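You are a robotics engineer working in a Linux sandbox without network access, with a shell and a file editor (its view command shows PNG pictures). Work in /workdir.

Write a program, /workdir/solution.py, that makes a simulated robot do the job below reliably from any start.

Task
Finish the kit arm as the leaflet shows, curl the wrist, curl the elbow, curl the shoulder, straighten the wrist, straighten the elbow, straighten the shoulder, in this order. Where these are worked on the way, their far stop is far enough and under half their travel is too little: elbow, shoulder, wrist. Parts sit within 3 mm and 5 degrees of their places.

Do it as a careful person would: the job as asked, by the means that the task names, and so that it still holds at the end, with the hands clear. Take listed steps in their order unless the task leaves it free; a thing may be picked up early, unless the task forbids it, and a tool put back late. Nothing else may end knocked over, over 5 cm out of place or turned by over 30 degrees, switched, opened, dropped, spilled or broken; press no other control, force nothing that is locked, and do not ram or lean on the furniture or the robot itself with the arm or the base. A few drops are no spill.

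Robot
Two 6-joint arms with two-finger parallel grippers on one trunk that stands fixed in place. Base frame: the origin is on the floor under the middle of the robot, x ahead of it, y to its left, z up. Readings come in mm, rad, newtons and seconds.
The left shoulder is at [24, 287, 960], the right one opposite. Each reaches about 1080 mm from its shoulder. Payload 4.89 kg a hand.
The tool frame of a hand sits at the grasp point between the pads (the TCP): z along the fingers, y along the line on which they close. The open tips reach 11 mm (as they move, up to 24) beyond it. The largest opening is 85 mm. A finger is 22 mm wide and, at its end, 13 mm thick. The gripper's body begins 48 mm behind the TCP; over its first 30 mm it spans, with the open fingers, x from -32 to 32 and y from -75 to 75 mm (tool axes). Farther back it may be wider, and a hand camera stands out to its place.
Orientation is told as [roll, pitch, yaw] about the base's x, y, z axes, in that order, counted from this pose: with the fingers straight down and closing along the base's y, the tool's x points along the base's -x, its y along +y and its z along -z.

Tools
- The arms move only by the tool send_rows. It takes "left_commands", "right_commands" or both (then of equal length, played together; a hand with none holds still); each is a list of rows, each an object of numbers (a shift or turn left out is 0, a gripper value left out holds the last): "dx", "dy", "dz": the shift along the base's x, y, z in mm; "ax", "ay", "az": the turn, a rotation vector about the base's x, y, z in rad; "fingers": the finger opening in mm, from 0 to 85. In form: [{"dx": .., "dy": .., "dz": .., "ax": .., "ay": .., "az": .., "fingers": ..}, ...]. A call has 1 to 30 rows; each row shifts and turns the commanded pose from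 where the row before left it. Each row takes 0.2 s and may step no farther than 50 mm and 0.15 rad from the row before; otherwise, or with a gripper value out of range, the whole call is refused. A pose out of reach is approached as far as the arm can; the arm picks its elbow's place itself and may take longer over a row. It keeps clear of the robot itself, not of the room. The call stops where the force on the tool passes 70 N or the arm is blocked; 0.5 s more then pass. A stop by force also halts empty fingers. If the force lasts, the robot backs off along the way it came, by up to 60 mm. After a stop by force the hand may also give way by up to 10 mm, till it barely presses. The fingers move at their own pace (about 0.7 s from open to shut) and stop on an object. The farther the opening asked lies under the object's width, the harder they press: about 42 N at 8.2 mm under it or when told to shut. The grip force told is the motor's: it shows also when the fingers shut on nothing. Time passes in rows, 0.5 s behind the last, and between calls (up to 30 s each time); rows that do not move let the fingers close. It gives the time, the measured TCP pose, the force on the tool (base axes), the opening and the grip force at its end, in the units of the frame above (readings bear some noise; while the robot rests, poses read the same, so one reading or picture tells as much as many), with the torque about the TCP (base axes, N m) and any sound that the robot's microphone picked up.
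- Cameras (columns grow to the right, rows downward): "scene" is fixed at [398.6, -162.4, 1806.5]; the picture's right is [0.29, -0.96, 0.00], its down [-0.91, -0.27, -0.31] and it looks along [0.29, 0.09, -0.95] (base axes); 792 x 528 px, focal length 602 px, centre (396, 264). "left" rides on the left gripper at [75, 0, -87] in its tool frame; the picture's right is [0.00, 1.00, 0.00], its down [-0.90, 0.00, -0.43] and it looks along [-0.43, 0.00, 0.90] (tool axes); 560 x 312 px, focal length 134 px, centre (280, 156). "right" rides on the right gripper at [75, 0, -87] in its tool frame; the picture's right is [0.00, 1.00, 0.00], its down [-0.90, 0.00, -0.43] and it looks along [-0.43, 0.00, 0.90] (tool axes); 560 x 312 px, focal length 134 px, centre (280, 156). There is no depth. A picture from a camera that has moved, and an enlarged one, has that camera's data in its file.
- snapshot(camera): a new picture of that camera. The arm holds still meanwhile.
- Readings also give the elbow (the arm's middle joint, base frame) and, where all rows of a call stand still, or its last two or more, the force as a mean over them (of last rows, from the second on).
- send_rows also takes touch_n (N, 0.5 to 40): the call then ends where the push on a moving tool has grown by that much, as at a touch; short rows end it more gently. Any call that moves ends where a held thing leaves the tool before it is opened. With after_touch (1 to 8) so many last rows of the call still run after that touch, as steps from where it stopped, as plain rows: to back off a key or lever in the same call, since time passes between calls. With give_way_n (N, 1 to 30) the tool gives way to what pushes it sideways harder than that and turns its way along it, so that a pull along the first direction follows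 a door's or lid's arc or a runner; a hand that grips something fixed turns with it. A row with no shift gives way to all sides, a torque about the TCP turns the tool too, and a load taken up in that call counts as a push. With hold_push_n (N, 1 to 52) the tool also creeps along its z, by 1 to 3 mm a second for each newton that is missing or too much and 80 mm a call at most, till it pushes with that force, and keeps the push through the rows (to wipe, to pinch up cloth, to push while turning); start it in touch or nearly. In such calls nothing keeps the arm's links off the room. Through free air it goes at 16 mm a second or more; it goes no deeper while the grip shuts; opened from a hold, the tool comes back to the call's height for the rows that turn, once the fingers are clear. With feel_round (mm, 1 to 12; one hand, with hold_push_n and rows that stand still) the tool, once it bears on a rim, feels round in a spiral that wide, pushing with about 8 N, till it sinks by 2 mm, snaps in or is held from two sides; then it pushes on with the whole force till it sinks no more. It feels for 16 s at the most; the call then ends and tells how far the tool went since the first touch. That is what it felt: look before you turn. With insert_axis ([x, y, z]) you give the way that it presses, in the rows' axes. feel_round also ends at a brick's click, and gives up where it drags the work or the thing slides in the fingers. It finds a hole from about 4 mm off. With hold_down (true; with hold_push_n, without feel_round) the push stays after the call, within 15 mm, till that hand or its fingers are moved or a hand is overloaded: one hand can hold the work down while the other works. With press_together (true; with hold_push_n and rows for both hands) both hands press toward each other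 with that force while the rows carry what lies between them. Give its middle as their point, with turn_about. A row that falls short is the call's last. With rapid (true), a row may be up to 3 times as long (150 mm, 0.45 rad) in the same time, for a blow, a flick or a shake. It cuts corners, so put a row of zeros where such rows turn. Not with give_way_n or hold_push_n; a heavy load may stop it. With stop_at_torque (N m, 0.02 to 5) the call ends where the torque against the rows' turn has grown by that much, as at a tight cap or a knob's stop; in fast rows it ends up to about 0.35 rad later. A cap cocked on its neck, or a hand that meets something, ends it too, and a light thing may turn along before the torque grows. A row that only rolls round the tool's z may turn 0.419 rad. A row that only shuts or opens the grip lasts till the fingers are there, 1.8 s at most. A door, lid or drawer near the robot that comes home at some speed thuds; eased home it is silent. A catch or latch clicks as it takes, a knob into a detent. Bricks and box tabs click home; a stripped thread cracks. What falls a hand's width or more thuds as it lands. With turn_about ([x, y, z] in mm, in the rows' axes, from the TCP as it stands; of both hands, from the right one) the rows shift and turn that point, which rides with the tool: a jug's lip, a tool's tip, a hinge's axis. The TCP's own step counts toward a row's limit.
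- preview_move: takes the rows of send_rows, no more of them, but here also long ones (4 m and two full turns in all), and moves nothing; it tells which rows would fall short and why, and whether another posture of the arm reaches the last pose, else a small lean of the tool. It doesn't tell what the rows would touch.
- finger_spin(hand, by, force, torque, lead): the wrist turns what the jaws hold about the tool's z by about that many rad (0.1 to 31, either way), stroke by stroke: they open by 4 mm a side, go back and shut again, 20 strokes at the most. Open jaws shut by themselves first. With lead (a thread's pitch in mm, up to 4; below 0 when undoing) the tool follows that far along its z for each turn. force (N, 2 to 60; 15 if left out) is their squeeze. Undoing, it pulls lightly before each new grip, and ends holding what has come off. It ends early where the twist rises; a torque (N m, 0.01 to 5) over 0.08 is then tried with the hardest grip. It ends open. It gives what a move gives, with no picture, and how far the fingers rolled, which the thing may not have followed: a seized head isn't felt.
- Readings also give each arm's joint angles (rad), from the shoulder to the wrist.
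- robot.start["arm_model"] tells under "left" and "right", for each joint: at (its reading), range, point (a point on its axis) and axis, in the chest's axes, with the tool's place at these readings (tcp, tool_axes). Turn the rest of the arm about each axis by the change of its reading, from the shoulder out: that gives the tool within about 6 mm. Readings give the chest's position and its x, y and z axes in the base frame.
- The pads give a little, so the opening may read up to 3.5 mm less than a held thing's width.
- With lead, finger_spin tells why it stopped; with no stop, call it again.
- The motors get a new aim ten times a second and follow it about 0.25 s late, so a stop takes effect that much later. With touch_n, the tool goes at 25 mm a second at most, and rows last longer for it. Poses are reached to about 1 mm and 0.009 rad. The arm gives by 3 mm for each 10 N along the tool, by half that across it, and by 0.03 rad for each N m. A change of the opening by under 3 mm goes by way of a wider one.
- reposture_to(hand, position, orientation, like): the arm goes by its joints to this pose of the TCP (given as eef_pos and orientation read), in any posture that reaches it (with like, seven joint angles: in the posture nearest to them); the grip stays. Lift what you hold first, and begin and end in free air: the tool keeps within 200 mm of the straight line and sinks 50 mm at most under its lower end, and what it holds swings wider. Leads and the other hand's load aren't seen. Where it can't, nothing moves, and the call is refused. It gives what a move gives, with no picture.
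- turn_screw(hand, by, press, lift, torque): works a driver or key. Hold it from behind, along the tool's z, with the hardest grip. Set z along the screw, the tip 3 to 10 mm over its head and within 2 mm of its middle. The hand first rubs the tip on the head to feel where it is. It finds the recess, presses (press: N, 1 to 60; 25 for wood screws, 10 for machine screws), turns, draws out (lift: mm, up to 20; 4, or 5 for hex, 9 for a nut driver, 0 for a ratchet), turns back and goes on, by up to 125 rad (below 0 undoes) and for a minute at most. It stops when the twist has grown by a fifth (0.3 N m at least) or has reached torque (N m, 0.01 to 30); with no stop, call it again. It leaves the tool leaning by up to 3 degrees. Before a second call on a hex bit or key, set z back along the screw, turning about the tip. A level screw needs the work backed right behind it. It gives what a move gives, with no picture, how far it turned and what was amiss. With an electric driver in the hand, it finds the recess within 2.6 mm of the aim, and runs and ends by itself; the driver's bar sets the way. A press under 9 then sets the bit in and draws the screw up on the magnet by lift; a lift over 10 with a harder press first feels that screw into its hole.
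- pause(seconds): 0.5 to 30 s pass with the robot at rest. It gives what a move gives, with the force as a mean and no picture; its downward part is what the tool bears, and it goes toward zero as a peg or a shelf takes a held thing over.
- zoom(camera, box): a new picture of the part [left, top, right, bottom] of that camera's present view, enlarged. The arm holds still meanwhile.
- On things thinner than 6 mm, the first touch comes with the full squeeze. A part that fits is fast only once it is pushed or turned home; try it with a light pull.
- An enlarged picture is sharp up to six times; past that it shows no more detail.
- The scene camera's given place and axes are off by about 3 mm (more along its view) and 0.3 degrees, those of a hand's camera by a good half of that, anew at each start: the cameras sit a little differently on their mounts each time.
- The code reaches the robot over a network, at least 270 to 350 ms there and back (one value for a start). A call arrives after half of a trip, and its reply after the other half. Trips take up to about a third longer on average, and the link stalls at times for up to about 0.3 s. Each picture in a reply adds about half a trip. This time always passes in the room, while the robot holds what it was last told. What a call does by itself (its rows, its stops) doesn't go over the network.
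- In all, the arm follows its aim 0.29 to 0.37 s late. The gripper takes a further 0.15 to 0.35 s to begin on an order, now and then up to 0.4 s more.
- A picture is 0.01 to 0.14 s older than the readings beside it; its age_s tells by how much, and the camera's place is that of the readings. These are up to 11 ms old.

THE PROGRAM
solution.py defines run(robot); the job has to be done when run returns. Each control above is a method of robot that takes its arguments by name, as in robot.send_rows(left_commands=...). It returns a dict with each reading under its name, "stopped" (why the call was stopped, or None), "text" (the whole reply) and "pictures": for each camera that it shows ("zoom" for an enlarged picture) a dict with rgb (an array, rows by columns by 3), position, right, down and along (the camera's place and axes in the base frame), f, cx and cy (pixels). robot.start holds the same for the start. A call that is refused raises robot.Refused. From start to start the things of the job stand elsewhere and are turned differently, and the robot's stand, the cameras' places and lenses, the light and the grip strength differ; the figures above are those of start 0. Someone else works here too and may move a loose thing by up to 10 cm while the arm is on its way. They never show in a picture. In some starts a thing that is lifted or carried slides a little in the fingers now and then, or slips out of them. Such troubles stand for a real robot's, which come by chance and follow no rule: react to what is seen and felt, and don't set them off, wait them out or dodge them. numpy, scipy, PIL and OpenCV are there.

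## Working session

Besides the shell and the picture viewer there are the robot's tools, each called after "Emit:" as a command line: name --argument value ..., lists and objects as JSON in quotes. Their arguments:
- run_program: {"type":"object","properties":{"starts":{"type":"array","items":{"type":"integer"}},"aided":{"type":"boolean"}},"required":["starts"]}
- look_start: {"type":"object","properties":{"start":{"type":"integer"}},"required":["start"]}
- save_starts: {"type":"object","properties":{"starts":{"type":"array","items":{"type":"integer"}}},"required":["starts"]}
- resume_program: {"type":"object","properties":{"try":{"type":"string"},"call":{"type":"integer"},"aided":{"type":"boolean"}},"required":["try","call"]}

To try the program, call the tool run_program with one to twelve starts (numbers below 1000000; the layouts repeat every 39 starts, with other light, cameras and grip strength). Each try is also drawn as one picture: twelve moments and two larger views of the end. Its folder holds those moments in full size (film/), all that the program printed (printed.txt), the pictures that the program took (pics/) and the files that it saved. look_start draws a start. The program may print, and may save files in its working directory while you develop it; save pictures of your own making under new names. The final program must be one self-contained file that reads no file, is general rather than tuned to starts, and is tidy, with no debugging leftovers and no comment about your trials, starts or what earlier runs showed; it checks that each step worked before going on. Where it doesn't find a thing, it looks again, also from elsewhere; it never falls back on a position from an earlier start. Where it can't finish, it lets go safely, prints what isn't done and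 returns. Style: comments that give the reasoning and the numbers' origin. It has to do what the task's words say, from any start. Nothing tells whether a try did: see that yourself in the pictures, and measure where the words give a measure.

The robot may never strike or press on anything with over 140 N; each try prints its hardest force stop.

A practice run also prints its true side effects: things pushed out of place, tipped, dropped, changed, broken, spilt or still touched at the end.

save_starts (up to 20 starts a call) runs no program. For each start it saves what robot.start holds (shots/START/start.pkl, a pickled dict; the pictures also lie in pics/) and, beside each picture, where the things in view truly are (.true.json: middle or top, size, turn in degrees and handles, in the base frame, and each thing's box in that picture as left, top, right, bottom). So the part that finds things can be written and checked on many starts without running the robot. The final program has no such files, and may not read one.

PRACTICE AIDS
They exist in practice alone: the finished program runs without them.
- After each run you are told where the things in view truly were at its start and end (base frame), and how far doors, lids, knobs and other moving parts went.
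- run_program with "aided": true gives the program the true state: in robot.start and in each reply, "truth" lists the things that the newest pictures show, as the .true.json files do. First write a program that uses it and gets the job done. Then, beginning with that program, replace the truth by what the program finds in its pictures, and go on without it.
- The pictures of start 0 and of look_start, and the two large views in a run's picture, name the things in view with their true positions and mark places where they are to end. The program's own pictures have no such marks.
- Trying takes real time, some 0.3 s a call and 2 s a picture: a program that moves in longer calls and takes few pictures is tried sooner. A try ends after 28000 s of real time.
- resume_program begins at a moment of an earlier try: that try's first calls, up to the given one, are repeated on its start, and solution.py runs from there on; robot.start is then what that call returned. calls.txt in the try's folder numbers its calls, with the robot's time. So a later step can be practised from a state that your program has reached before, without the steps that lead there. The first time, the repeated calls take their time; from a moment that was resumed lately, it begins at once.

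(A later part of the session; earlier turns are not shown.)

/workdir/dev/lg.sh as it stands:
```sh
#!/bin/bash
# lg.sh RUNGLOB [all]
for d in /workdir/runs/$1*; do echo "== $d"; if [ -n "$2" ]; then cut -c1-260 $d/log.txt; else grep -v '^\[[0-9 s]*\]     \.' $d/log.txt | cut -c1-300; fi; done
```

```bash
cd /workdir; wc -l src/*.py; diff -rq src /tmp/src_026; ls runs/026_start275 | head -40; cat dev/build.sh
```

```text
    78 src/a_frames.py
   188 src/b_shapes.py
   135 src/c2_scan.py
   191 src/c_vision.py
   101 src/d_arm.py
    89 src/e_hand.py
   257 src/f_plan.py
   773 src/g_job.py
    48 src/t1.py
    11 src/t2.py
    68 src/t3.py
    85 src/t4.py
    27 src/t5.py
    14 src/t6.py
    50 src/t_base.py
   141 src/t_dev.py
     1 src/t_drop.py
     8 src/t_miss.py
  2265 total
calls.txt
film
film.png
log.txt
ov_000.jpg
ov_001.jpg
ov_002.jpg
ov_003.jpg
ov_004.jpg
ov_005.jpg
ov_006.jpg
ov_007.jpg
ov_008.jpg
ov_009.jpg
ov_010.jpg
ov_011.jpg
ov_012.jpg
ov_013.jpg
ov_014.jpg
ov_015.jpg
ov_016.jpg
ov_017.jpg
ov_018.jpg
ov_019.jpg
ov_020.jpg
ov_021.jpg
ov_022.jpg
ov_023.jpg
ov_024.jpg
ov_025.jpg
ov_026.jpg
ov_027.jpg
ov_028.jpg
ov_029.jpg
ov_030.jpg
ov_031.jpg
ov_032.jpg
ov_033.jpg
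ov_034.jpg
ov_035.jpg
#!/bin/bash
cd /workdir/src; cat a_frames.py b_shapes.py c_vision.py c2_scan.py d_arm.py e_hand.py f_plan.py g_job.py "$@" > ../solution.py
```

```bash
cd /workdir; cat src/g_job.py | sed -n 1,330p
```

```text
# ---------------------------------------------------------------- the job

REACHABLE = (350, 1000), (-400, 400)        # where the kit is looked for, in the base frame
MAT = (-205, 100), (-275, 250)              # where its parts are laid out, in the kit frame
TABLE = (-215, 140), (-290, 400)            # and where one may roll
LEVEL = 3, 3, .3, 0, 0, 6                   # spreads for fitting a part that lies flat
ASKEW = 3, 3, 3, 8, 8, 6                    # and for one that may lean on something


class Link(Thing):
    """A link of the kit arm. widths: front to back and side to side, where it is gripped."""

    def __init__(self, name, shape, parent, height, travel, grip_height, widths):
        super().__init__(shape, shift(z=height), parent)
        self.name, self.travel, self.grip_height, self.widths = name, travel * DEG, grip_height, widths
        self.tolerance = min(self.travel / 20, 2 * DEG)      # angles are measured to about 0.5 degrees

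    @property
    def angle(self):
        return math.atan2(self.pose[2, 1], self.pose[1, 1])

    @angle.setter
    def angle(self, angle):
        self.pose = shift(*self.pose[:3, 3]) @ turn(x=angle)


class Part(Thing):
    """A loose part and its seat on a host.

    rank: how many catches hold once it and the parts before it are home; 0 if it just lies in its seat.
    entry: mm above the seat at which it is clear of the host. push: the most it is pressed with (N).
    spare: how far (mm) the fingers have to be free to go on past the seat. Below 0 they may stop short,
    for the sake of a deeper grip; the part then sinks the rest and is pressed home from above.
    top: the height at which the finger tips then bear on it, and their gap.
    bias: by how much (mm, along the tool's x) a hand's camera misjudges the way from it to its seat.
    """

    def __init__(self, name, shape, colour, host, seat, rank, grip_height, entry, push, spare, top, bias=0., two_way=True):
        super().__init__(shape, np.eye(4))
        self.name, self.colour, self.host, self.rank, self.grip_height = name, colour, host, rank, grip_height
        self.entry, self.push, self.spare, self.top, self.bias = entry, push, spare, top, bias
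        self.alike = [np.eye(4), turn(z=math.pi)] if two_way else [np.eye(4)]     # turns that change nothing
        self.seats = [seat @ same for same in self.alike]
        self.known = self.missed = False
        self.jams = 0                               # how often it has not gone in
        self.barred = []                            # poses of the tool at which it could not be gripped

    def rests(self, step):
        """Ways it may lie, step degrees apart: from upright over its side or its end to upside down."""
        angles = np.arange(step, 180, step) * DEG
        turns = [np.eye(4), turn(x=math.pi)] + [turn(x=angle) for angle in angles] + [turn(y=angle) for angle in angles]
        return [lying(self.shape, pose) for pose in turns]

    def over(self, place):
        """The pose straight above that place from which, or to which, it travels."""
        height = carry(inv(self.host.root().pose) @ place, self.shape.box)[:, 2].min()
        return moved(place, [0, 0, max(CRUISE - height, self.entry + TRAVEL_ROOM)])

    def in_seat(self, distance=2.4, angle=4):
        """The task allows 3 mm and 5 degrees; the rest is left for the error of measuring."""
        return self.known and any(near(self.world(), self.host.world() @ seat, distance, angle * DEG) for seat in self.seats)


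def lying(shape, pose):
    """The turned shape with its middle over the origin and its lowest corner at z = 0."""
    corners = carry(pose, shape.box)
    return moved(pose, -np.r_[corners[:, :2].mean(0), corners[:, 2].min()])


def around(points, reach):
    """The area ((x from, to), (y from, to)) that reaches so far beyond a point or points."""
    points = np.atleast_2d(points)[:, :2]
    return np.c_[points.min(0) - reach, points.max(0) + reach]


def on_table(area):
    return area.clip(*np.transpose(TABLE)[:, :, None])


class Job:
    def __init__(self, controls):
        self.robot = robot = Robot(controls)
        self.scene = Camera(robot, "scene")
        self.table = self.backdrop = None           # the table's corners, and that camera's first picture of it
        self.hands = [Hand(robot, "left"), Hand(robot, "right")]
        self.hand = self.hands[0]                   # the one at work; the other is parked
        self.kit = kit = Thing(PLATE, np.eye(4))
        # Heights of the pivots and travels from stop to stop, as measured on the kit.
        shoulder = Link("shoulder", UPPER_ARM, kit, 85, 30, 40, (26.3, 45))
        elbow = Link("elbow", FOREARM, shoulder, 85, 80, 33, (19, 33))
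        wrist = Link("wrist", CUP, elbow, 70, 50, 17, (29.8, 22.3))
        self.links = [shoulder, elbow, wrist]
        across = turn(z=-90 * DEG)                  # this puts the board's yellow strip at the yellow mark
        # The catches of the boards take 10 to 14 N, those on the arm up to 9.
        battery = Part("battery", BATTERY, (40, 150, 80), kit, shift(40, 105, 6.5) @ across, rank=0,
                       grip_height=16, entry=13, push=9, spare=-3, top=(19, 0), bias=.5)
        board = Part("servo board", BOARD, (40, 40, 40), kit, shift(-35, 105, 12.1) @ across, rank=1,
                     grip_height=9.3, entry=10, push=24, spare=1, top=(18.7, 0), two_way=False)
        receiver = Part("receiver", RECEIVER, (180, 50, 45), board, shift(6, 0, 12.6), rank=2,
                        grip_height=9.3, entry=10, push=24, spare=-2.5, top=(15.1, 0))
        servo = Part("claw servo", SERVO, (110, 60, 170), wrist, shift(z=17.5) @ across, rank=3,
                     grip_height=21, entry=14, push=14, spare=2, top=(26, 10), bias=.5)
        claw = Part("claw", CLAW, (200, 200, 200), servo, shift(z=17.5), rank=4,
                    grip_height=17, entry=18, push=14, spare=2, top=(52, 12), bias=1.)
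        self.parts = [battery, board, receiver, servo, claw]           # in the leaflet's order
        self.room = [Thing(shape, np.eye(4), kit) for shape in (FURNITURE, NEIGHBOURS, LEAFLET)]
        self.moves = ([(f"curl the {link.name}", link, link.travel) for link in (wrist, elbow, shoulder)]
                      + [(f"straighten the {link.name}", link, 0.) for link in (wrist, elbow, shoulder)])
        self.moves_made = 0

    def is_fast(self, part):
        return 0 < part.rank <= self.robot.catches

    def is_home(self, part):
        return part.in_seat() and (self.is_fast(part) or not part.rank)

    def on_arm(self, thing):
        return thing.rides_on(self.links[0])

    def seen(self, *but):
        """The things whose places are known, without what the hand holds."""
        things = [self.kit, *self.links, *(part for part in self.parts if part.known)]
        return [thing for thing in things if thing not in but and thing is not self.hand.load]

    def obstacles(self, *but):
        for part in self.parts:
            part.doubt = 0. if part.in_seat() else 3.
        # A part that is missing may yet sit on top of the kit's arm, in the way of the hands.
        ghosts = [Thing(part.shape, part.seats[0], part.host) for part in self.parts
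                  if not part.known and self.on_arm(part.host) and part.host not in but]
        return self.seen(*but) + ghosts + self.room

    def choices(self):
        """Both hands with a cost, so that they do not take turns for nothing."""
        return [(.8 * (hand is not self.hand and self.hand.kit_pose is not None), hand) for hand in self.hands]

    # ------------------------------------------------------------ getting about

    def park_both(self):
        """The hands start high above everything, so they go straight apart."""
        for hand in self.hands:
            hand.follow(sweep(hand, hand.aim, hand.park, 45))

    def way(self, stops, gaps):
        """The poses, row by row, of a clear way through the stops; or None."""
        hand, poses = self.hand, []
        load = carry(hand.load.pose, hand.load.shape.box) if hand.load else None
        if stops[1:-1] and clearance(hand, stops[1:-1], hand.gap, self.obstacles(), load).min() < TRAVEL_ROOM:
            return None
        for start, goal in zip(stops, stops[1:]):
            corners = route(hand, start, goal, gaps, self.obstacles(), load)
            if not corners:
                return None
            for a, b in zip(corners, corners[1:]):
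                if not near(a, b, .01, 1e-4):
                    poses += sweep(hand, a, b, 32 if hand.load else 42) + [b]      # a still row keeps the corner
        return poses or stops[-1:]

    def travel(self, goal, fingers=None):
        hand = self.hand
        gaps = {hand.gap, fingers or hand.gap}
        ways = [self.way([hand.aim, goal], gaps)]
        low, high = sorted((hand.aim, goal), key=lambda pose: pose[2, 3])
        if hand.load and high[2, 3] - low[2, 3] > 100:       # a load is better turned where it can't fall far
            ways.append(self.way([hand.aim, moved(high, low[:3, 3] - high[:3, 3]), goal], gaps))
        if not any(ways):
            ways = [self.way([hand.aim, hand.park, goal], gaps)]
        if not any(ways):
            raise Trouble(f"there is no clear way for the {hand.name} hand")
        hand.follow(min(filter(None, ways), key=lambda way: sum(pose[2, 3] - DESK_HEIGHT for pose in way)), fingers=fingers)

    def use(self, hand):
        if hand is not self.hand:
            self.travel(self.hand.park, 85)
            self.hand = hand
        if hand.kit_pose is None:
            self.survey()
        self.kit.pose = hand.kit_pose                # a single picture may shift it by 3 mm along its line of sight

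    def stand_before(self, point, distance, heading=0., lean=0., same_hand=False, away=0.):
        """Brings a camera to where it sees the point (kit frame), and returns that camera."""
        heading += math.atan2(self.kit.pose[1, 0], self.kit.pose[0, 0])
        options = []
        for extra, hand in [(0, self.hand)] if same_hand else self.choices():
            if found := vantage(hand, carry(self.kit.pose, point), distance, heading, lean, self.obstacles(), away):
                options.append((found[0] + 2.5 * extra, hand, found[1]))
        if not options:
            raise Trouble("no camera can be brought there")
        _, hand, pose = min(options, key=lambda option: option[0])
        if not same_hand:
            self.use(hand)
        self.travel(pose, 85)
        return hand.camera

    # ------------------------------------------------------------ finding things

    def find_kit(self):
        """Looks for the kit with the scene camera, and failing that with those of the hands."""
        frame, kit = shift(z=DESK_HEIGHT), self.kit
        corners = [(x, y, DESK_HEIGHT) for x, y in itertools.product(*REACHABLE)]
        views = [hand.camera.look(corners) for hand in self.hands]
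        self.park_both()
        for view in [self.scene.look(corners, 60)] + views:
            found = scan([view], frame, REACHABLE, PLATE, [np.eye(4)], (200, 160, 100), cell=3.)[:4]
            if fit_best([pose for _, pose in found], self.seen(), [view], (10, 10, 10, 0, 0, 4), 9) > .5:
                return
        raise Trouble("the kit is not to be seen")

    def survey(self):
        """Measures the kit and the mount of the working hand's camera together, from three sides.

        The fingers are in the pictures too, and have the last word on where the camera sits.
        """
        hand, kit, views = self.hand, self.kit, []
        fingers = Thing(finger_ends(85), np.eye(4), hand, screened=False)
        for distance, heading in (300, 0), (190, 70 * DEG), (190, -70 * DEG):
            camera = self.stand_before([-10, 85, 10], distance, heading, same_hand=True)
            views += camera.look(carry(kit.pose, block(0, 75, 160, 170, 6, 18))), camera.look(fingers.corners(), 4)
            if len(views) == 2:
                # The camera may sit 4 mm off, where one edge of a finger passes for the next.
                offsets = itertools.product((-4, 0, 4), (-4, -2, 0, 2, 4), (-3, 0, 3))
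                fit_best([shift(*offset) for offset in offsets], [fingers], views[1:], (3, 3, 3, 0, 0, 0))
                camera.pose, fingers.pose = inv(fingers.pose) @ camera.pose, np.eye(4)
                offsets = itertools.product(range(-12, 13, 3), repeat=2)     # so far the scene camera may err
                choose(kit, [kit.pose @ shift(x, y) for x, y in offsets], views[:1], [kit], self.seen())
            elif len(views) == 4:                    # the second side tells how far along the first one's sight
                sight = views[0].eye()[:3, 3] - carry(kit.pose, [0, 75, 10])
                poses = [moved(kit.pose, up * sight / sight[2]) for up in range(-14, 15, 2)]
                choose(kit, poses, views[2:3], [kit], self.seen())
            free = {kit: (5, 5, 5, 0, 0, 1), camera: (2, 2, 4, .2, .2, .1), fingers: (.7, .7, .2, 0, 0, 0)}
            share = fit([kit, fingers], views, free, self.seen(), reach=3.5)
            camera.pose, fingers.pose = inv(fingers.pose) @ camera.pose, np.eye(4)
        if share < .45:
            raise Trouble("the kit does not look as it should")
        hand.kit_pose = kit.pose

    def cover(self, camera, area):
        """Enlarged pictures of the area (kit frame) and of what sticks out of it, some 200 mm square each."""
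        cuts = [np.linspace(low - 35, high + 35, math.ceil((high - low + 70) / 210) + 1) for low, high in area]
        return [camera.look(carry(self.kit.pose, [(x, y, 10) for x in xs for y in ys]), 5)
                for xs in zip(cuts[0], cuts[0][1:]) for ys in zip(cuts[1], cuts[1][1:])]

    def search(self, part, views, area, rests, spreads=LEVEL, floor=0., keep=8):
        """The likely places of the part as (merit, pose in the kit frame), best first.

        The merit adds the scan's score to the fit's support: over 1 for the part, mostly under 0.85 for others.
        """
        frame, others, found = self.kit.pose @ shift(z=floor), self.seen(part), []
        for score, pose in scan(views, frame, area, part.shape, rests, part.colour, others)[:keep]:
            view = min(views, key=lambda view: view.off_centre(carry(pose, part.shape.middle)))
            share, match = fit_loose(part.shape, pose, [view], spreads, others)
            found.append((score + share, inv(self.kit.pose) @ match.world()))
        return sorted(found, key=lambda match: -match[0])

    def take_stock(self):
        """Finds all parts, so that none is knocked over while another is fetched."""
        self.table = carry(self.kit.pose, [(x, y, 0) for x, y in itertools.product(*TABLE)])
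        self.backdrop, views = self.scene.look(self.table, 40), self.cover(self.scene, MAT)
        for part in self.parts:
            merit, pose = self.search(part, views, MAT, [np.eye(4)])[0]
            if merit > 1.:
                part.pose, part.parent, part.known = pose, self.kit, True
        for part in self.parts:
            if not part.known:
                with contextlib.suppress(Trouble):   # it is looked for again when its turn comes
                    self.locate(part)

    def changed_areas(self):
        """The places on the table that the scene camera shows otherwise than at first, with pictures of them."""
        self.travel(self.hand.park, 85)
        patches = changes(self.backdrop, self.scene.look(self.table, 40), self.kit.pose[2, 3] + 10)
        areas = [on_table(around(carry(inv(self.kit.pose), corners), 12)) for corners in patches]
        areas = [area for area in areas if np.diff(area).min() > 12]
        return [(self.cover(self.scene, area), area) for area in areas[:14]]

    def outlooks(self, part):
        """Lists of pictures and the areas that they show, from ever other sides."""
        yield self.changed_areas()
        if part.parent:
            area = on_table(around(carry(inv(self.kit.pose), part.world()[:3, 3]), 130))
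            yield [(self.cover(self.stand_before([*area.mean(1), 0], 400), area), area)]
        for y, heading in (0, 0), (120, -50 * DEG), (-120, 50 * DEG):
            yield [(self.cover(self.stand_before([-50, y, 0], 480, heading), TABLE), TABLE)]

    def suspects(self, part):
        """Places (kit frame) where the part may lie: from each outlook, the three likeliest that are new."""
        places = []
        for outlook in self.outlooks(part):
            matches = [match for views, area in outlook
                       for match in self.search(part, views, area, part.rests(90), (3, 3, 5, 3, 3, 6), keep=5)]
            most = len(places) + 3
            for merit, pose in sorted(matches, key=lambda match: -match[0]):
                place = carry(pose, part.shape.middle)
                if merit > .6 and len(places) < most and all(norm(place - other) > 20 for other in places):
                    places.append(place)
                    yield place

    def locate(self, part):
        """Finds a part that may lie anywhere and anyhow.

        In lengths of the part, its weight is mostly over 3.5. That of something else is mostly under 2.5,
        and under 1.5 where it has to show the part's colour as well.
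        """
        part.known, places, size = False, zip(self.suspects(part), itertools.repeat(0.)), norm(part.shape.size)
        seat = carry(inv(self.kit.pose) @ part.host.world() @ part.seats[0], part.shape.middle)
        if part.parent and norm(carry(inv(self.kit.pose) @ part.world(), part.shape.middle) - seat) < 40:
            if self.check_seat(part, self.stand_before(seat, 230)):
                return
            places = itertools.chain([(seat, seat[2] - part.shape.middle[2])], places)
        best = 0., None
        for place, floor in places:
            best = max(best, self.inspect(part, place, floor), key=lambda result: result[0])
            if best[0] > 3.5 * size:
                break
        if best[0] < (1.5 if np.ptp(part.colour) else 2.5) * size:
            raise Trouble(f"the {part.name} is not to be seen")
        part.pose, part.parent, part.known = best[1], self.kit, True
        leaflet = self.room[-1].pose                 # it stands up to 35 mm further off, and surely behind the part
        leaflet[0, 3] = np.clip(carry(part.pose, part.shape.box)[:, 0].max() - LEAFLET.low[0], leaflet[0, 3], 35)
        if part.in_seat(7, 12):
            part.attach(part.host)

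    def inspect(self, part, place, floor):
        """Looks for the part closely at that place, from two sides. Returns a weight and a pose (kit frame)."""
        def guesses(rests, spreads, most):
            found = [(*match, first, second) for first, second in (views, views[::-1]) for rest in rests
                     for match in self.search(part, [first], around(place, 30), [rest], spreads, floor, keep=2)]
            return [guess[1:] for guess in sorted(found, key=lambda guess: -guess[0])[:most]]
```

```bash
cd /workdir; cat src/g_job.py | sed -n 330,780p
```

```text
            return [guess[1:] for guess in sorted(found, key=lambda guess: -guess[0])[:most]]

        views = [self.stand_before(place, 230, heading * DEG, same_hand=away > 0, away=away)
                 .look([carry(self.kit.pose, place)], 55) for heading, away in ((-35, 0), (45, 70))]
        level, askew = guesses(part.rests(90), LEVEL, 6), guesses(part.rests(30), ASKEW, 14)
        seat = inv(self.kit.pose) @ part.host.world() @ part.seats[0]
        if norm(carry(seat, part.shape.middle) - place) < 30:        # its walls hide the part's outline from the search
            level.append((seat, *views))
            askew += [(seat @ shift(z=abs(lean) / 5) @ turn(*axis * lean * DEG), *views)      # caught on a rim
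                      for axis in np.eye(2) for lean in (-18, -9, 9, 18)]
        results = [self.weigh(part, *guess, LEVEL) for guess in level] + [self.weigh(part, *guess, ASKEW) for guess in askew]
        best = max(results, key=lambda result: result[0])
        # Turned over, it has much the same outline, so the search may have mixed the two up.
        flipped = best[1] @ shift(*part.shape.middle) @ turn(x=math.pi) @ shift(*-part.shape.middle)
        return max(best, self.weigh(part, flipped, *views, ASKEW), key=lambda result: result[0])

    def weigh(self, part, guess, first, second, spreads):
        """Fits a guess from one picture to two. Returns its weight, in mm of edges beyond chance, and the pose."""
        views, others, match = [first, second.loosened()], self.seen(part), Thing(part.shape, self.kit.pose @ guess)
        # It may lie on the plate or on something else; the second picture tells how far along the first one's sight.
        sight = first.eye()[:3, 3] - carry(match.pose, part.shape.middle)
        heights = (0, 6.5) if spreads is LEVEL else range(-3, 25, 3)
        choose(match, [moved(match.pose, up * sight / sight[2]) for up in heights], views, [match], others)
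        _, match = fit_loose(part.shape, match.pose, views, spreads, others, [views[1].camera])
        share, length = self.proof(part, match, views)
        # Chance bears out some 0.4 of the edges. Most parts lie level, and what hovers over all else,
        # or sinks into it, can't be.
        gap = min(carry(inv(self.kit.pose), match.corners())[:, 2].min(), *map(match.gap_to, others))
        share += .08 * (spreads is LEVEL) - .04 * max(gap - 2, -gap - 4, 0)
        return length * (share - .4), inv(self.kit.pose) @ match.world()

    def proof(self, part, match, views):
        """The share of the match's edges that the pictures bear out (none in the wrong colours), and their length."""
        others = self.seen(part)
        found = find_edges([match], views, others, .4)
        length = sum(edges.lengths.sum() for edges in found) + 10
        # The neighbours have parts of the same shapes in other colours, the sheet has red arrows, and only its
        # white marks tell a part from itself turned over. Black and white depend too much on the shade.
        body, marks = np.transpose([coloured(match, part.colour, view, others) for view in views])
        if np.ptp(part.colour) and (body.max() < .33 or marks.mean() > .35):
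            return 0., length
        return borne(found, .3, faint_too=True) / length, length     # the black board hardly shows on a grey mat

    def confirm(self, part):
        """Measures the part from just above its grip, and tells whether it is still there."""
        views, before = [self.hand.camera.look(part.corners(), 14)], inv(self.kit.pose) @ part.world()
        corners = carry(before, part.shape.box)
        area, floor = around(corners.mean(0), 10), corners[:, 2].min()
        found = [pose for _, pose in self.search(part, views, area, [lying(part.shape, before)], floor=floor)[:1]]
        spreads = LEVEL if abs(before[2, :3]).max() > .999 else ASKEW
        matches = [fit_loose(part.shape, self.kit.pose @ pose, views, spreads, self.seen(part))[1]
                   for pose in (before, *found)]
        shares = [self.proof(part, match, views)[0] for match in matches]
        # If it has been missed and found again since, it is this picture that shows it badly.
        part.known = max(shares) > .5 or part.missed
        part.missed = not part.known
        if part.known:                               # from low down, the search may turn it end for end
            pose = inv(self.kit.pose) @ matches[np.argmax([max(shares[0] + .2, .5), *shares[1:]])].world()
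            part.pose, part.parent = nearest([pose @ same for same in part.alike], before), self.kit
        return part.known

    def freedom(self, host):
        """How far the kit and the joints under the host may be off when they are seen again."""
        free = {link: (0, 0, 0, 1.5, 0, 0) for link in self.links if host.rides_on(link)}
        return {self.kit: (.6, .6, 0, 0, 0, .15), **free}

    def check_seat(self, part, camera):
        """Measures the part at its seat, and tells whether it is there."""
        seat = nearest(part.seats, inv(part.host.world()) @ part.world())
        part.pose, part.parent = seat, part.host
        # A catch leaves it little play, but may take hold a mm early.
        play = (.3, .3, 1, .5, .5, .3) if self.is_fast(part) else (1, 1, 1, 2, 2, 2)
        views = [camera.look(part.corners(), 18)]
        share = fit([part, *self.seen(part)], views, {part: play, **self.freedom(part)})
        part.known = share > .4 and evidence(part, views, self.seen(part)) > .15
        if self.is_fast(part):
            part.pose = seat
        return part.known

    def measure_arm(self):
        """Measures the three joints from the front, where their angles show best."""
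        riders = [thing for thing in self.seen() if self.on_arm(thing)]
        groups = riders[:1], riders[1:2], riders[2:]         # the wrist counts with what it carries
        frames = [np.vstack([thing.corners() for thing in things]) for things in (riders[:2], riders[1:])]
        middle = carry(inv(self.kit.pose), (np.vstack(frames).min(0) + np.vstack(frames).max(0)) / 2)
        shares = [0]
        for heading in 0, 25 * DEG, -25 * DEG:       # from aside, the arm stands before another background
            try:
                camera = self.stand_before(middle, 300, heading, 45 * DEG)
            except Trouble as trouble:
                print(trouble)
                continue
            views, below = [camera.look(points, 20) for points in frames], [self.kit]
            for link, own in zip(self.links, groups):        # from the foot up, since each carries the next
                # Past the stops too, since a joint's angle makes up for errors of those under it.
                angles = np.arange(-4 * DEG, link.travel + 5 * DEG, 2 * DEG)
                choose(link, [shift(*link.pose[:3, 3]) @ turn(x=angle) for angle in angles], views, own, below)
                below += own
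                fit(below, views, self.freedom(link))
            fit(below, views, self.freedom(self.links[-1]))
            shares = [support(find_edges(own, views, below, .4), .3) for own in groups]
            if min(shares) > .33:
                return
        if min(shares[:2]) < .33:                    # the wrist's is also low where a part has come off it
            raise Trouble("the kit's arm does not look as it should")

    # ------------------------------------------------------------ handling the parts

    def free_places(self, part, attitudes, drop=0.):
        """Goals (cost, pose) on the mat, or drop mm over it, with the part turned in one of these ways."""
        here = carry(inv(self.kit.pose), part.world()[:3, 3])
        spots = [(-135, y, drop) for y in range(-210, 181, 65)] + [(x, -180, drop) for x in (-55, 20)]
        spots = [spot for spot in spots if all(
            thing.shape.distance(carry(inv(thing.world()) @ self.kit.pose, [spot]), np.zeros(1))[0] > 48
            for thing in self.seen(part))]
        # Near the robot both arms can come from straight above.
        spots.sort(key=lambda spot: norm(here - spot) + 2 * max(norm(carry(self.kit.pose, spot)[:2]) - 650, 0))
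        # Lying as it will sit, it can be gripped as its seat asks.
        return [(k / 4 + abs(angle + 90) / 90,
                 self.kit.pose @ shift(*spot) @ turn(z=angle * DEG) @ lying(part.shape, attitude))
                for k, spot in enumerate(spots[:3]) for angle in range(-270, 90, 45) for attitude in attitudes]

    def way_stations(self, part):
        """Lists of goals on the mat from which the part is better gripped than where it lies, the best first.

        The table lets the hand swing through some 110 degrees. So a part that is upside down is only leant
        so far over that it tips upright by itself. If it is let go just over the mat, the hand gets further.
        """
        here = part.world()
        yield self.free_places(part, [np.eye(4)])
        if here[2, 2] < .9:
            yield self.free_places(part, [np.eye(4)], 5)
        for lean, drop in ((55, 5), (65, 5), (65, 18), (78, 5)) if here[2, 2] < -.4 else ():
            yield self.free_places(part, [turn(*axis * lean * DEG) for axis in np.r_[np.eye(2), -np.eye(2)]], drop)
        yield self.free_places(part, [here], 1)

    def plan(self, part):
        """The next move for the part's sake: what is moved, the grip, the goal, and the seat if that is the goal.

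        Other goals are better places on the mat. A part that has toppled is first set upright there, since
        a slanting grip on its corner bears little pressing. If it is hemmed in, what lies next to it goes there.
        """
        hands = self.choices()
        seats = [(0, part.host.world() @ seat @ shift(z=-part.spare)) for seat in part.seats]
        for slack in (12, 7) if part.world()[2, 2] > .9 else ():
            if plan := plan_transfer(hands, part, firm_grips(part), seats, self.obstacles(part), slack, 62 * DEG):
                return (part, *plan, next(seat for seat, (_, goal) in zip(part.seats, seats) if goal is plan[1]))
        others = [other for other in self.seen(part) if other in self.parts and not other.in_seat()]
        for loose in [part, *(other for other in sorted(others, key=part.gap_to) if part.gap_to(other) < 28)]:
            grips, things = any_grips(loose.shape), self.obstacles(loose)
            for goals, slack in itertools.product(self.way_stations(loose), (12, 7)):
                if plan := plan_transfer(hands, loose, grips, goals, things, slack, 76 * DEG):
                    return (loose, *plan, None)
        part.known = False                           # perhaps it was measured wrongly
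        raise Trouble(f"there is no way to grip the {part.name}")

    def approach(self, wanted):
        """Brings the open hand before the grip of the next move, and returns the plan for that move."""
        for _ in range(5):
            part, grip, goal, seat = self.plan(wanted)
            planned = part.world()
            self.use(grip.hand)
            if near(planned, part.world(), 2, 4 * DEG):      # a hand's first survey may move the kit
                self.travel(planned @ grip.pose @ BACK, grip.opening)
                if not self.confirm(part):
                    raise Trouble(f"the {part.name} is no longer where it was")
                if near(planned, part.world(), 2.5, 5 * DEG):
                    return part, grip, goal, seat
        raise Trouble(f"the {wanted.name} looks different each time")

    def pick_up(self, part, grip):
        hand, tool = self.hand, part.world() @ grip.pose
        part.known = False                           # till it is safely in the hand
        part.barred.append(tool)                     # likewise
        hand.follow(line(hand.aim, tool @ shift(z=-40), 10) + line(tool @ shift(z=-40), tool @ shift(z=-3), 5), touch_n=6)
        hand.settle(tool)
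        hand.set_fingers(0)
        if abs(hand.gap - grip.width) > 3:           # the pads give a little
            hand.set_fingers(grip.opening)
            raise Trouble(f"the fingers did not close on the {part.name}")
        # The pads square and centre the part; along them it stays where the hand met it.
        part.pose, part.parent = moved(inv(grip.pose), (inv(hand.pose) @ tool)[:3, 3] * [1, 0, 1]), hand
        part.known, part.barred, hand.load, hand.opening = True, [], part, grip.opening
        seated = part.in_seat()
        stopped = hand.send(line(hand.aim, part.over(part.world()) @ inv(part.pose), 5), touch_n=8)
        held_down = bool(stopped) and seated and hand.holds()          # it withstands a light pull
        if part.rank:
            self.robot.catches = part.rank if held_down else min(self.robot.catches, part.rank - 1)
        if stopped:
            self.let_go()
            part.attach(part.host if held_down else self.kit)
            part.known = held_down
            raise Trouble(f"the {part.name} did not come up")

    def measure_load(self, part):
        """Measures the held part, which may have slid down, and its host in one picture."""
        hand = self.hand
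        if hand.gap < 4:
            raise Trouble(f"the {part.name} is no longer in the fingers")
        views = [hand.camera.look(np.vstack([part.corners(), (part.host.world() @ part.seats[0])[:3, 3]]), 20)]
        pads = Thing(None, shift(z=tip_reach(hand.gap) - 5), hand)
        part.attach(pads)
        slides = np.arange(-2, 14, 2)
        choose(pads, [moved(pads.pose, -down * hand.pose[2, :3]) for down in slides], views, [part], self.seen(),
               .005 * abs(slides))
        share = fit([part, *self.seen()], views, {pads: (.7, .3, 2, .5, .7, .5), **self.freedom(part.host)})
        part.attach(hand)
        if share < .35:
            raise Trouble(f"the {part.name} does not hang in the fingers as it should")

    def press(self, part, up, depth):
        """Lowers the hand in steps of 3 mm (6 N when it bears) till the part is fast or its force is reached."""
        hand = self.hand
        tare, lowest = hand.force, hand.pose[:3, 3] @ up - depth
        for _ in range(16):
            hand.send(line(hand.aim, moved(hand.aim, -min(3, hand.pose[:3, 3] @ up - lowest) * up), 1.5))
            push = (hand.force - tare) @ up
            if self.is_fast(part) or push > part.push or hand.pose[:3, 3] @ up < lowest + .5:
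                break
        if push > 6:
            hand.send([moved(hand.aim, (push - 3) / 2 * up)])          # the arm gives 1 mm for 2 N

    def lower_in(self, part, seat):
        """Lowers the held part into its seat, and tells whether it is so far in that it can be let go."""
        def height():
            return (inv(seat) @ part.world())[2, 3]

        hand, up, lowest = self.hand, seat[:3, 2], -8 if part.rank else -part.spare
        self.press(part, up, height() - lowest)
        if self.on_arm(part.host):                   # from up there it would fall far, so only the catch counts
            return self.is_fast(part)
        if not self.is_fast(part) and height() > 4.5:
            # It stands on a rim. The kit's joints would give way to this search; the plate does not.
            hand.send([hand.aim] * 3, hold_push_n=10, feel_round=2, insert_axis=[*map(float, -up)])
            hand.aim = hand.pose
        return self.is_fast(part) or height() < 4.5

    def insert(self, part, seat):
        """A part that is in is never pulled back: if it jams, it takes its host along."""
        def above(height):
            return part.host.world() @ seat @ shift(z=height) @ inv(part.pose)

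        hand = self.hand
        self.travel(part.over(part.host.world() @ seat @ shift(z=-part.spare)) @ inv(part.pose))
        # A miss on the kit's arm bends its wrist, so that has to be measured anew before another try.
        for _ in range(1 if self.on_arm(part.host) else 4):
            if not near(hand.aim, above(part.entry + TRAVEL_ROOM), 3, DEG):
                hand.go(above(part.entry + TRAVEL_ROOM), stride=6)
            self.measure_load(part)
            # The hand may stray by 2 mm on the way down, so the same aim is worth a second try. What the
            # camera tells least well lies along the tool's x, so further tries go aside that way.
            aside = (0, 0, 1.5, -1.5)[part.jams % 4] - part.bias
            goal = moved(above(part.entry), aside * hand.pose[:3, 0] * [1, 1, 0])
            hand.go(goal, stride=5)
            hand.settle(goal)
            if self.lower_in(part, part.host.world() @ seat):
                self.let_go()
                if not self.check_seat(part, hand.camera):
                    raise Trouble(f"the {part.name} does not sit in its place")
                return
            part.jams += 1
        hand.go(above(part.entry + TRAVEL_ROOM), stride=6)
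        raise Trouble(f"the {part.name} does not go in")

    def push_home(self, part):
        """Presses on a part that sits loose in its seat. Free of the grip, it finds its own way in."""
        part = [other for other in self.parts if other.known and other.rides_on(part)][-1]      # or on what it carries
        grip = plan_push(self.choices(), part, self.obstacles(part))
        if not grip:
            return
        self.use(hand := grip.hand)
        self.travel(part.world() @ grip.pose @ BACK, grip.opening)
        before, start, up = (part.pose, part.parent, True), hand.aim, part.host.world()[:3, 2]
        if not self.check_seat(part, hand.camera):   # it lies beside its seat, and has to be picked up
            part.pose, part.parent, part.known = before
            return
        above = moved(part.world() @ grip.pose, 6 * up)
        hand.go(above, stride=7, fingers=grip.width)
        hand.settle(above)
        self.press(part, up, 14)
        hand.follow(line(hand.aim, above, 6) + line(above, start, 15))
        hand.set_fingers(grip.opening)
        if not self.check_seat(part, hand.camera):
            raise Trouble(f"the {part.name} does not sit in its place")

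    def set_down(self, part, goal):
        """The table is felt for from 16 mm up, since the part may have slid down in the fingers."""
        hand, tool = self.hand, goal @ inv(part.pose)
        self.travel(part.over(goal) @ inv(part.pose))
        hand.go(moved(tool, [0, 0, 16]), stride=10)
        hand.send(line(hand.aim, moved(tool, [0, 0, -4]), 1.5), touch_n=2.5)
        self.let_go()
        part.pose = inv(self.kit.pose) @ goal
        part.pose[2, 3] = 0
        part.known = goal[2, 2] > .99                # otherwise it may have tipped over

    def let_go(self):
        hand = self.hand
        hand.load.attach(self.kit)
        hand.load = None
        hand.set_fingers(hand.opening)
        hand.go(hand.aim @ BACK, stride=15)

    def free_hand(self):
        """After trouble: sets down what the hand still holds, and gets it clear."""
        hand, part = self.hand, self.hand.load
        if part and hand.holds():
            for _, goal in sorted(self.free_places(part, [np.eye(4)]), key=lambda place: place[0]):
                tool = goal @ inv(part.pose)
                if clearance(hand, [tool, tool @ BACK], hand.opening, self.obstacles()).min() > -1:
                    try:
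                        return self.set_down(part, goal)
                    except Trouble as trouble:
                        print(trouble)
                        break
        if hand.load:
            if hand.holds():                         # it is put on whatever lies under it
                hand.send(line(hand.aim, moved(hand.aim, [0, 0, self.kit.pose[2, 3] - hand.aim[2, 3]]), 4), touch_n=3)
                hand.set_fingers(hand.opening)
            part.attach(self.kit)
            part.known, hand.load = False, None
        if clearance(hand, hand.aim, hand.gap, self.obstacles())[0] < 2 * TRAVEL_ROOM:
            hand.send(line(hand.aim, hand.aim @ BACK, 15), touch_n=15)

    # ------------------------------------------------------------ the steps

    def advance(self, part):
        """Takes a part one step nearer to its place."""
        if not part.known:
            return self.locate(part)
        if part.in_seat(7, 12):
            self.push_home(part)
        if not self.is_home(part):
            part, grip, goal, seat = self.approach(part)
            self.pick_up(part, grip)
            self.set_down(part, goal) if seat is None else self.insert(part, seat)

    def check_parts(self):
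        """Looks at all seats once more, and tells whether all parts are home."""
        battery, board, receiver, servo, claw = self.parts
        camera = self.stand_before([0, 105, 15], 230)
        for part in battery, board, receiver:
            self.check_seat(part, camera)
        self.straighten()
        if not self.check_seat(claw, self.hand.camera):      # the claw hides most of the servo
            self.check_seat(servo, self.hand.camera)
        for part in reversed(self.parts):
            if not part.known:                       # one picture may mislead
                self.locate(part)
        return all(map(self.is_home, self.parts))

    def assemble(self):
        """Fits the parts in the leaflet's order, and goes back to any that has come loose."""
        troubles, upset = Counter(), False
        for _ in range(80):
            part = next(itertools.filterfalse(self.is_home, self.parts), None)
            try:
                if not part:
                    if self.check_parts():
                        return
                elif upset and self.on_arm(part.host):       # the kit's arm may have been pushed
                    upset = False
                    self.straighten()
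                else:
                    upset = False
                    self.advance(part)
            except Trouble as trouble:
                print(trouble)
                self.free_hand()
                upset = True
                troubles[str(trouble)] += 1
                if troubles[str(trouble)] > 4:
                    break
        raise Trouble("the kit could not be finished")

    def swing(self, link, goal):
        """Grips the link and leads it round its pivot, as far toward the goal as one grip allows."""
        plan = plan_bend(self.choices(), link, goal, self.obstacles())
        if not plan:
            raise Trouble(f"there is no way to grip the {link.name}")
        (hand, grip, width, opening), angle = plan
        self.use(hand)
        pivot = link.world()
        self.travel(pivot @ grip @ BACK, opening)
        hand.go(pivot @ grip, stride=6, touch_n=5)
        hand.settle(pivot @ grip)
        hand.set_fingers(width - 5)                  # about 25 N
        try:
            if abs(hand.gap - width) > 4:
                raise Trouble(f"the fingers did not close on the {link.name}")
            held, by = inv(pivot) @ hand.aim, angle - link.angle
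            by += math.copysign(OVERSHOOT, by) * (angle == goal)
            steps = np.linspace(0, by, math.ceil(abs(by) / (3.5 * DEG)) + 1)[1:]
            hand.send([pivot @ turn(x=step) @ held for step in steps], touch_n=18)
            link.angle = angle
        finally:
            hand.set_fingers(opening)
        hand.go(link.world() @ grip @ BACK, stride=12)

    def bend(self, link, goal):
        for _ in range(6):
            try:
                self.swing(link, goal)
            except Trouble as trouble:
                print(trouble)
                self.free_hand()
            self.measure_arm()
            if abs(link.angle - goal) < link.tolerance:
                return
        if abs(link.angle - goal) > .15 * link.travel:
            raise Trouble(f"the {link.name} stands at {link.angle / DEG:.0f} degrees")

    def straighten(self):
        """Measures the kit's arm, and puts back any joint that has been pushed out of line."""
        self.measure_arm()
        for link in reversed(self.links):
            if link.angle > link.tolerance + .5 * DEG:
                self.bend(link, 0.)

    def work(self):
        self.find_kit()
        self.take_stock()
        for _ in range(2):                           # once more if a part has come off on the way
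            self.moves_made = 0
            self.assemble()
            for _, link, goal in self.moves:
                self.bend(link, goal)
                self.moves_made += 1
            if self.check_parts():
                return

    def left_to_do(self):
        return ([f"fit the {part.name}" for part in self.parts if not self.is_home(part)]
                + [name for name, _, _ in self.moves[self.moves_made:]])


def run(robot):
    job = Job(robot)
    for step in job.work, job.free_hand, lambda: job.travel(job.hand.park, 85):
        try:
            step()
        except Exception as trouble:                 # whatever it was, the hand still has to let go and draw back
            print(f"stopped: {trouble}")
    print("not done: " + ", ".join(job.left_to_do()) if job.left_to_do() else "done")
```

```bash
cd /workdir; ls runs/026_start275/pics | head -12; dev/lg.sh 026_start275 all | head -50 | cut -c1-220
```

```text
000_left.json
000_left.png
000_right.json
000_right.png
000_scene.json
000_scene.png
001_zoom.json
001_zoom.png
002_zoom.json
002_zoom.png
006_zoom.json
006_zoom.png
== /workdir/runs/026_start275
[3 3s]     . l 7   [301.2, 409.9, 1200.6] F [-0.1, -0.4, -0.2] T [-0.01, 0.02, -0.01] gap 85.1 0.1  
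[4 5s]     . r 6   [300.1, -408.9, 1200.0] F [-0.5, 0.3, 1.0] T [0.01, -0.02, -0.02] gap 85.0 0.2  
[5 5s] find_kit ->  kit 641.1 -5.3 742.7 | 0.0 -0.0 -45.0 true [642.0, -6.0, 827.0] cam [ 75.7   0.2 -87.6] share 0.36 ov0-2 cpu 17
[12 5s]   search battery 10.5s [(0.82, 786, 46, 752, 1.0), (0.73, 777, 54, 752, 1.0), (0.66, 494, -109, 752, 1.0), (0.66, 497, -116, 752, 1.0)] true [531.0, 77.0, 751.0]
[12 5s]   search servo board 12.5s [(0.7, 435, -158, 752, 1.0), (0.66, 445, -149, 752, 1.0), (0.65, 436, -148, 752, 1.0), (0.53, 506, -30, 752, 1.0)] true [684.0, 242.0, 751.0]
[12 5s]   search receiver 8.7s [(0.8, 489, -77, 750, 1.0), (0.78, 491, -75, 750, 1.0), (0.72, 440, -125, 750, 1.0), (0.67, 418, -143, 750, 1.0)] true [454.0, 49.0, 750.0]
[12 5s]   search claw servo 4.1s [(0.76, 428, -152, 759, 1.0), (0.73, 473, -22, 759, 1.0), (0.71, 494, -12, 759, 1.0), (0.7, 473, -22, 759, 1.0)] true [598.0, 110.0, 758.0]
[12 5s]   search claw 12.0s [(1.16, 474, -17, 769, 1.0), (1.14, 474, -17, 769, 1.0), (0.75, 490, -25, 769, 1.0), (0.74, 475, -21, 769, 1.0)] true [457.0, -20.0, 768.0]
[13 42s]     . l 2  85.0 [300.3, 410.1, 1199.9] F [0.0, -0.2, 0.2] T [0.01, -0.01, 0.02] gap 85.1 0.0  
[33 42s] changed_areas ->  [[725.0, 131.0], [616.0, 23.0], [914.0, 227.0]] share 0.21 ov3-8 cpu 1
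[33 42s]   search battery 11.2s [(1.23, 787, 46, 751, -1.0), (1.22, 787, 46, 752, -1.0), (0.9, 911, 101, 759, -0.0), (0.83, 918, 107, 751, -1.0)] true [531.0, 77.0, 751.0]
[33 42s]   search battery 10.3s [(1.21, 787, 46, 752, -1.0), (1.2, 787, 46, 752, -1.0), (0.93, 590, -70, 763, 0.0), (0.46, 650, -10, 752, -1.0)] true [531.0, 77.0, 751.0]
[33 42s]   search battery 0.7s [(0.36, 960, 219, 762, 0.0), (0.34, 935, 222, 774, 0.0), (0.32, 966, 223, 779, -0.0), (0.28, 942, 222, 777, -0.0)] true [531.0, 77.0, 751.0]
[34 74s]     . l 15  85.0 [685.5, 71.6, 951.7] F [0.1, 0.3, -1.2] T [-0.02, -0.02, 0.0] gap 85.1 0.2  
[37 83s]     . l 15  85.0 [730.1, 77.4, 841.0] F [-1.2, 0.7, -0.4] T [-0.01, 0.01, -0.02] gap 85.1 0.2  
[40 90s]     . l 20  85.0 [695.7, 63.3, 848.0] F [0.5, 0.6, -0.2] T [0.0, 0.03, 0.01] gap 85.1 0.0  
[42 90s] survey ->  kit 642.1 -5.9 741.5 | 0.0 -0.0 -44.9 true [642.0, -6.0, 827.0] cam [ 74.5  -0.5 -86.3] share 0.78 ov9-14 cpu 6
[43 94s]     . l 6  85.0 [788.5, 38.5, 882.7] F [-0.2, -0.1, -0.1] T [-0.01, -0.01, 0.02] gap 85.1 0.1  
[45 98s]     . l 12  85.0 [796.1, 45.7, 884.5] F [-0.4, 0.2, -0.5] T [0.01, 0.03, 0.01] gap 85.1 0.0  
[46 98s] inspect battery ->  w -1.0 err [ 2.189e+02 -3.720e+01  1.000e-01] yaw -16.8 tilt 180/0 share 0.46 ov9-16 cpu 15
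[47 113s]     . l 17  85.0 [593.6, -77.0, 896.4] F [-0.1, 0.5, -0.3] T [0.0, -0.01, 0.01] gap 85.1 0.1  
[49 117s]     . l 14  85.0 [570.2, -69.9, 893.7] F [0.6, 0.9, 0.0] T [0.03, -0.03, -0.01] gap 85.1 0.1  
[50 117s] inspect battery ->  w -1.5 err [  70.8 -139.4    8.9] yaw 73.1 tilt 90/0 share 0.33 ov17-18 cpu 10
[51 133s]     . l 20  85.0 [894.8, 113.5, 889.0] F [0.1, -0.7, 0.4] T [0.0, 0.02, -0.01] gap 85.1 0.1  
[53 136s]     . l 7  85.0 [878.3, 102.9, 959.9] F [0.3, 0.1, 0.3] T [0.01, 0.02, 0.02] gap 85.1 0.0  
[54 136s] inspect battery ->  w -0.0 err [ 3.587e+02  2.730e+01 -1.000e-01] yaw 73.1 tilt 180/0 share 0.18 ov19-20 cpu 11
[55 149s]     . l 10  85.0 [560.3, 74.6, 1114.1] F [0.4, -0.2, 0.7] T [0.0, -0.05, 0.03] gap 85.1 0.0  
[67 149s]   search battery 23.6s [(1.91, 534, 75, 747, 1.0), (1.91, 534, 75, 747, 1.0), (1.88, 534, 75, 746, -1.0), (1.7, 534, 75, 745, -1.0)] true [531.0, 77.0, 751.0]
[68 170s]     . l 7  85.0 [537.4, 70.2, 879.7] F [0.8, 0.2, -0.8] T [0.01, 0.02, 0.07] gap 85.1 0.1  
[70 174s]     . l 12  85.0 [539.1, 74.8, 881.1] F [-0.9, -0.4, 0.2] T [-0.03, 0.0, 0.01] gap 85.1 0.0  
[71 174s] inspect battery ->  w 5.7 err [-0.1  0.5  0.2] yaw 0.6 tilt 0/0 share 0.58 ov21-22 cpu 10
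[71 174s] locate battery ->  err [-0.1  0.5  0.2] yaw 0.6 tilt 0/0 share 0.58 ov3-22 cpu 78
[72 189s]     . l 14  85.0 [300.4, 408.2, 1199.3] F [-0.1, -0.1, 0.7] T [-0.02, -0.01, 0.01] gap 85.1 0.1  
[91 189s] changed_areas ->  [[703.0, 108.0], [502.0, -30.0], [871.0, 197.0], [883.0, 304.0]] share 0.58 ov23-28 cpu 0
[91 189s]   search servo board 43.4s [(0.75, 822, 29, 765, -0.0), (0.57, 746, -26, 771, 0.0), (0.52, 767, -32, 764, 0.0), (0.5, 768, -33, 764, 0.0)] true [684.0, 242.0, 751.0]
[91 189s]   search servo board 17.7s [(0.66, 548, -20, 763, -0.0), (0.58, 586, -21, 750, -1.0), (0.55, 588, -21, 750, -1.0), (0.51, 561, -19, 773, -0.0)] true [684.0, 242.0, 751.0]
[91 189s]   search servo board 12.0s [(0.61, 868, 87, 752, -1.0), (0.6, 970, 188, 773, -0.0), (0.6, 974, 190, 772, 0.0), (0.58, 960, 187, 775, 0.0)] true [684.0, 242.0, 751.0]
[91 189s]   search servo board 3.3s [(0.13, 898, 303, 766, -0.0), (0.13, 896, 284, 770, -0.0), (0.11, 877, 300, 772, 0.0), (0.11, 872, 318, 772, 0.0)] true [684.0, 242.0, 751.0]
[92 224s]     . l 18  85.0 [817.9, 51.3, 897.7] F [-0.1, 0.9, 0.5] T [0.0, 0.01, 0.04] gap 85.1 0.0  
[94 228s]     . l 10  85.0 [803.9, 36.9, 899.1] F [0.4, -0.3, 0.6] T [-0.07, -0.01, 0.0] gap 85.1 0.1  
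[95 228s] inspect servo board ->  w -0.8 err [ 159.2 -233.2   20.3] yaw 17.5 tilt 90/0 share 0.19 ov29-30 cpu 16
[96 251s]     . l 26  85.0 [547.7, -27.5, 895.4] F [0.1, -0.6, -0.3] T [-0.02, -0.02, -0.03] gap 85.1 0.0  
[98 256s]     . l 16  85.0 [528.0, -19.7, 897.0] F [-0.7, -0.6, -0.8] T [-0.02, 0.04, 0.02] gap 85.1 0.0  
[99 256s] inspect servo board ->  w -0.4 err [-144.  -292.5   -0.3] yaw -25.9 tilt 180/0 share 0.29 ov31-32 cpu 18
[100 280s]     . l 24  85.0 [862.5, 107.6, 883.8] F [-0.1, 0.5, 0.5] T [-0.03, 0.04, 0.01] gap 85.1 0.1  
[102 284s]     . l 12  85.0 [848.8, 86.6, 884.7] F [-0.3, 0.0, 0.1] T [0.01, -0.02, 0.03] gap 85.1 0.0  
[103 284s] inspect servo board ->  w -0.9 err [ 175.2 -190.4   28.3] yaw -62.0 tilt 62/0 share 0.32 ov33-34 cpu 17
[104 304s]     . l 10  85.0 [560.9, 76.6, 1115.5] F [-0.5, -0.2, 0.1] T [-0.02, 0.01, 0.0] gap 85.1 0.0  
[116 304s]   search servo board 12.0s [(1.61, 687, 244, 747, 1.0), (1.33, 685, 239, 748, -1.0), (1.31, 685, 239, 748, -1.0), (1.04, 685, 234, 745, 1.0)] true [684.0, 242.0, 751.0]
```

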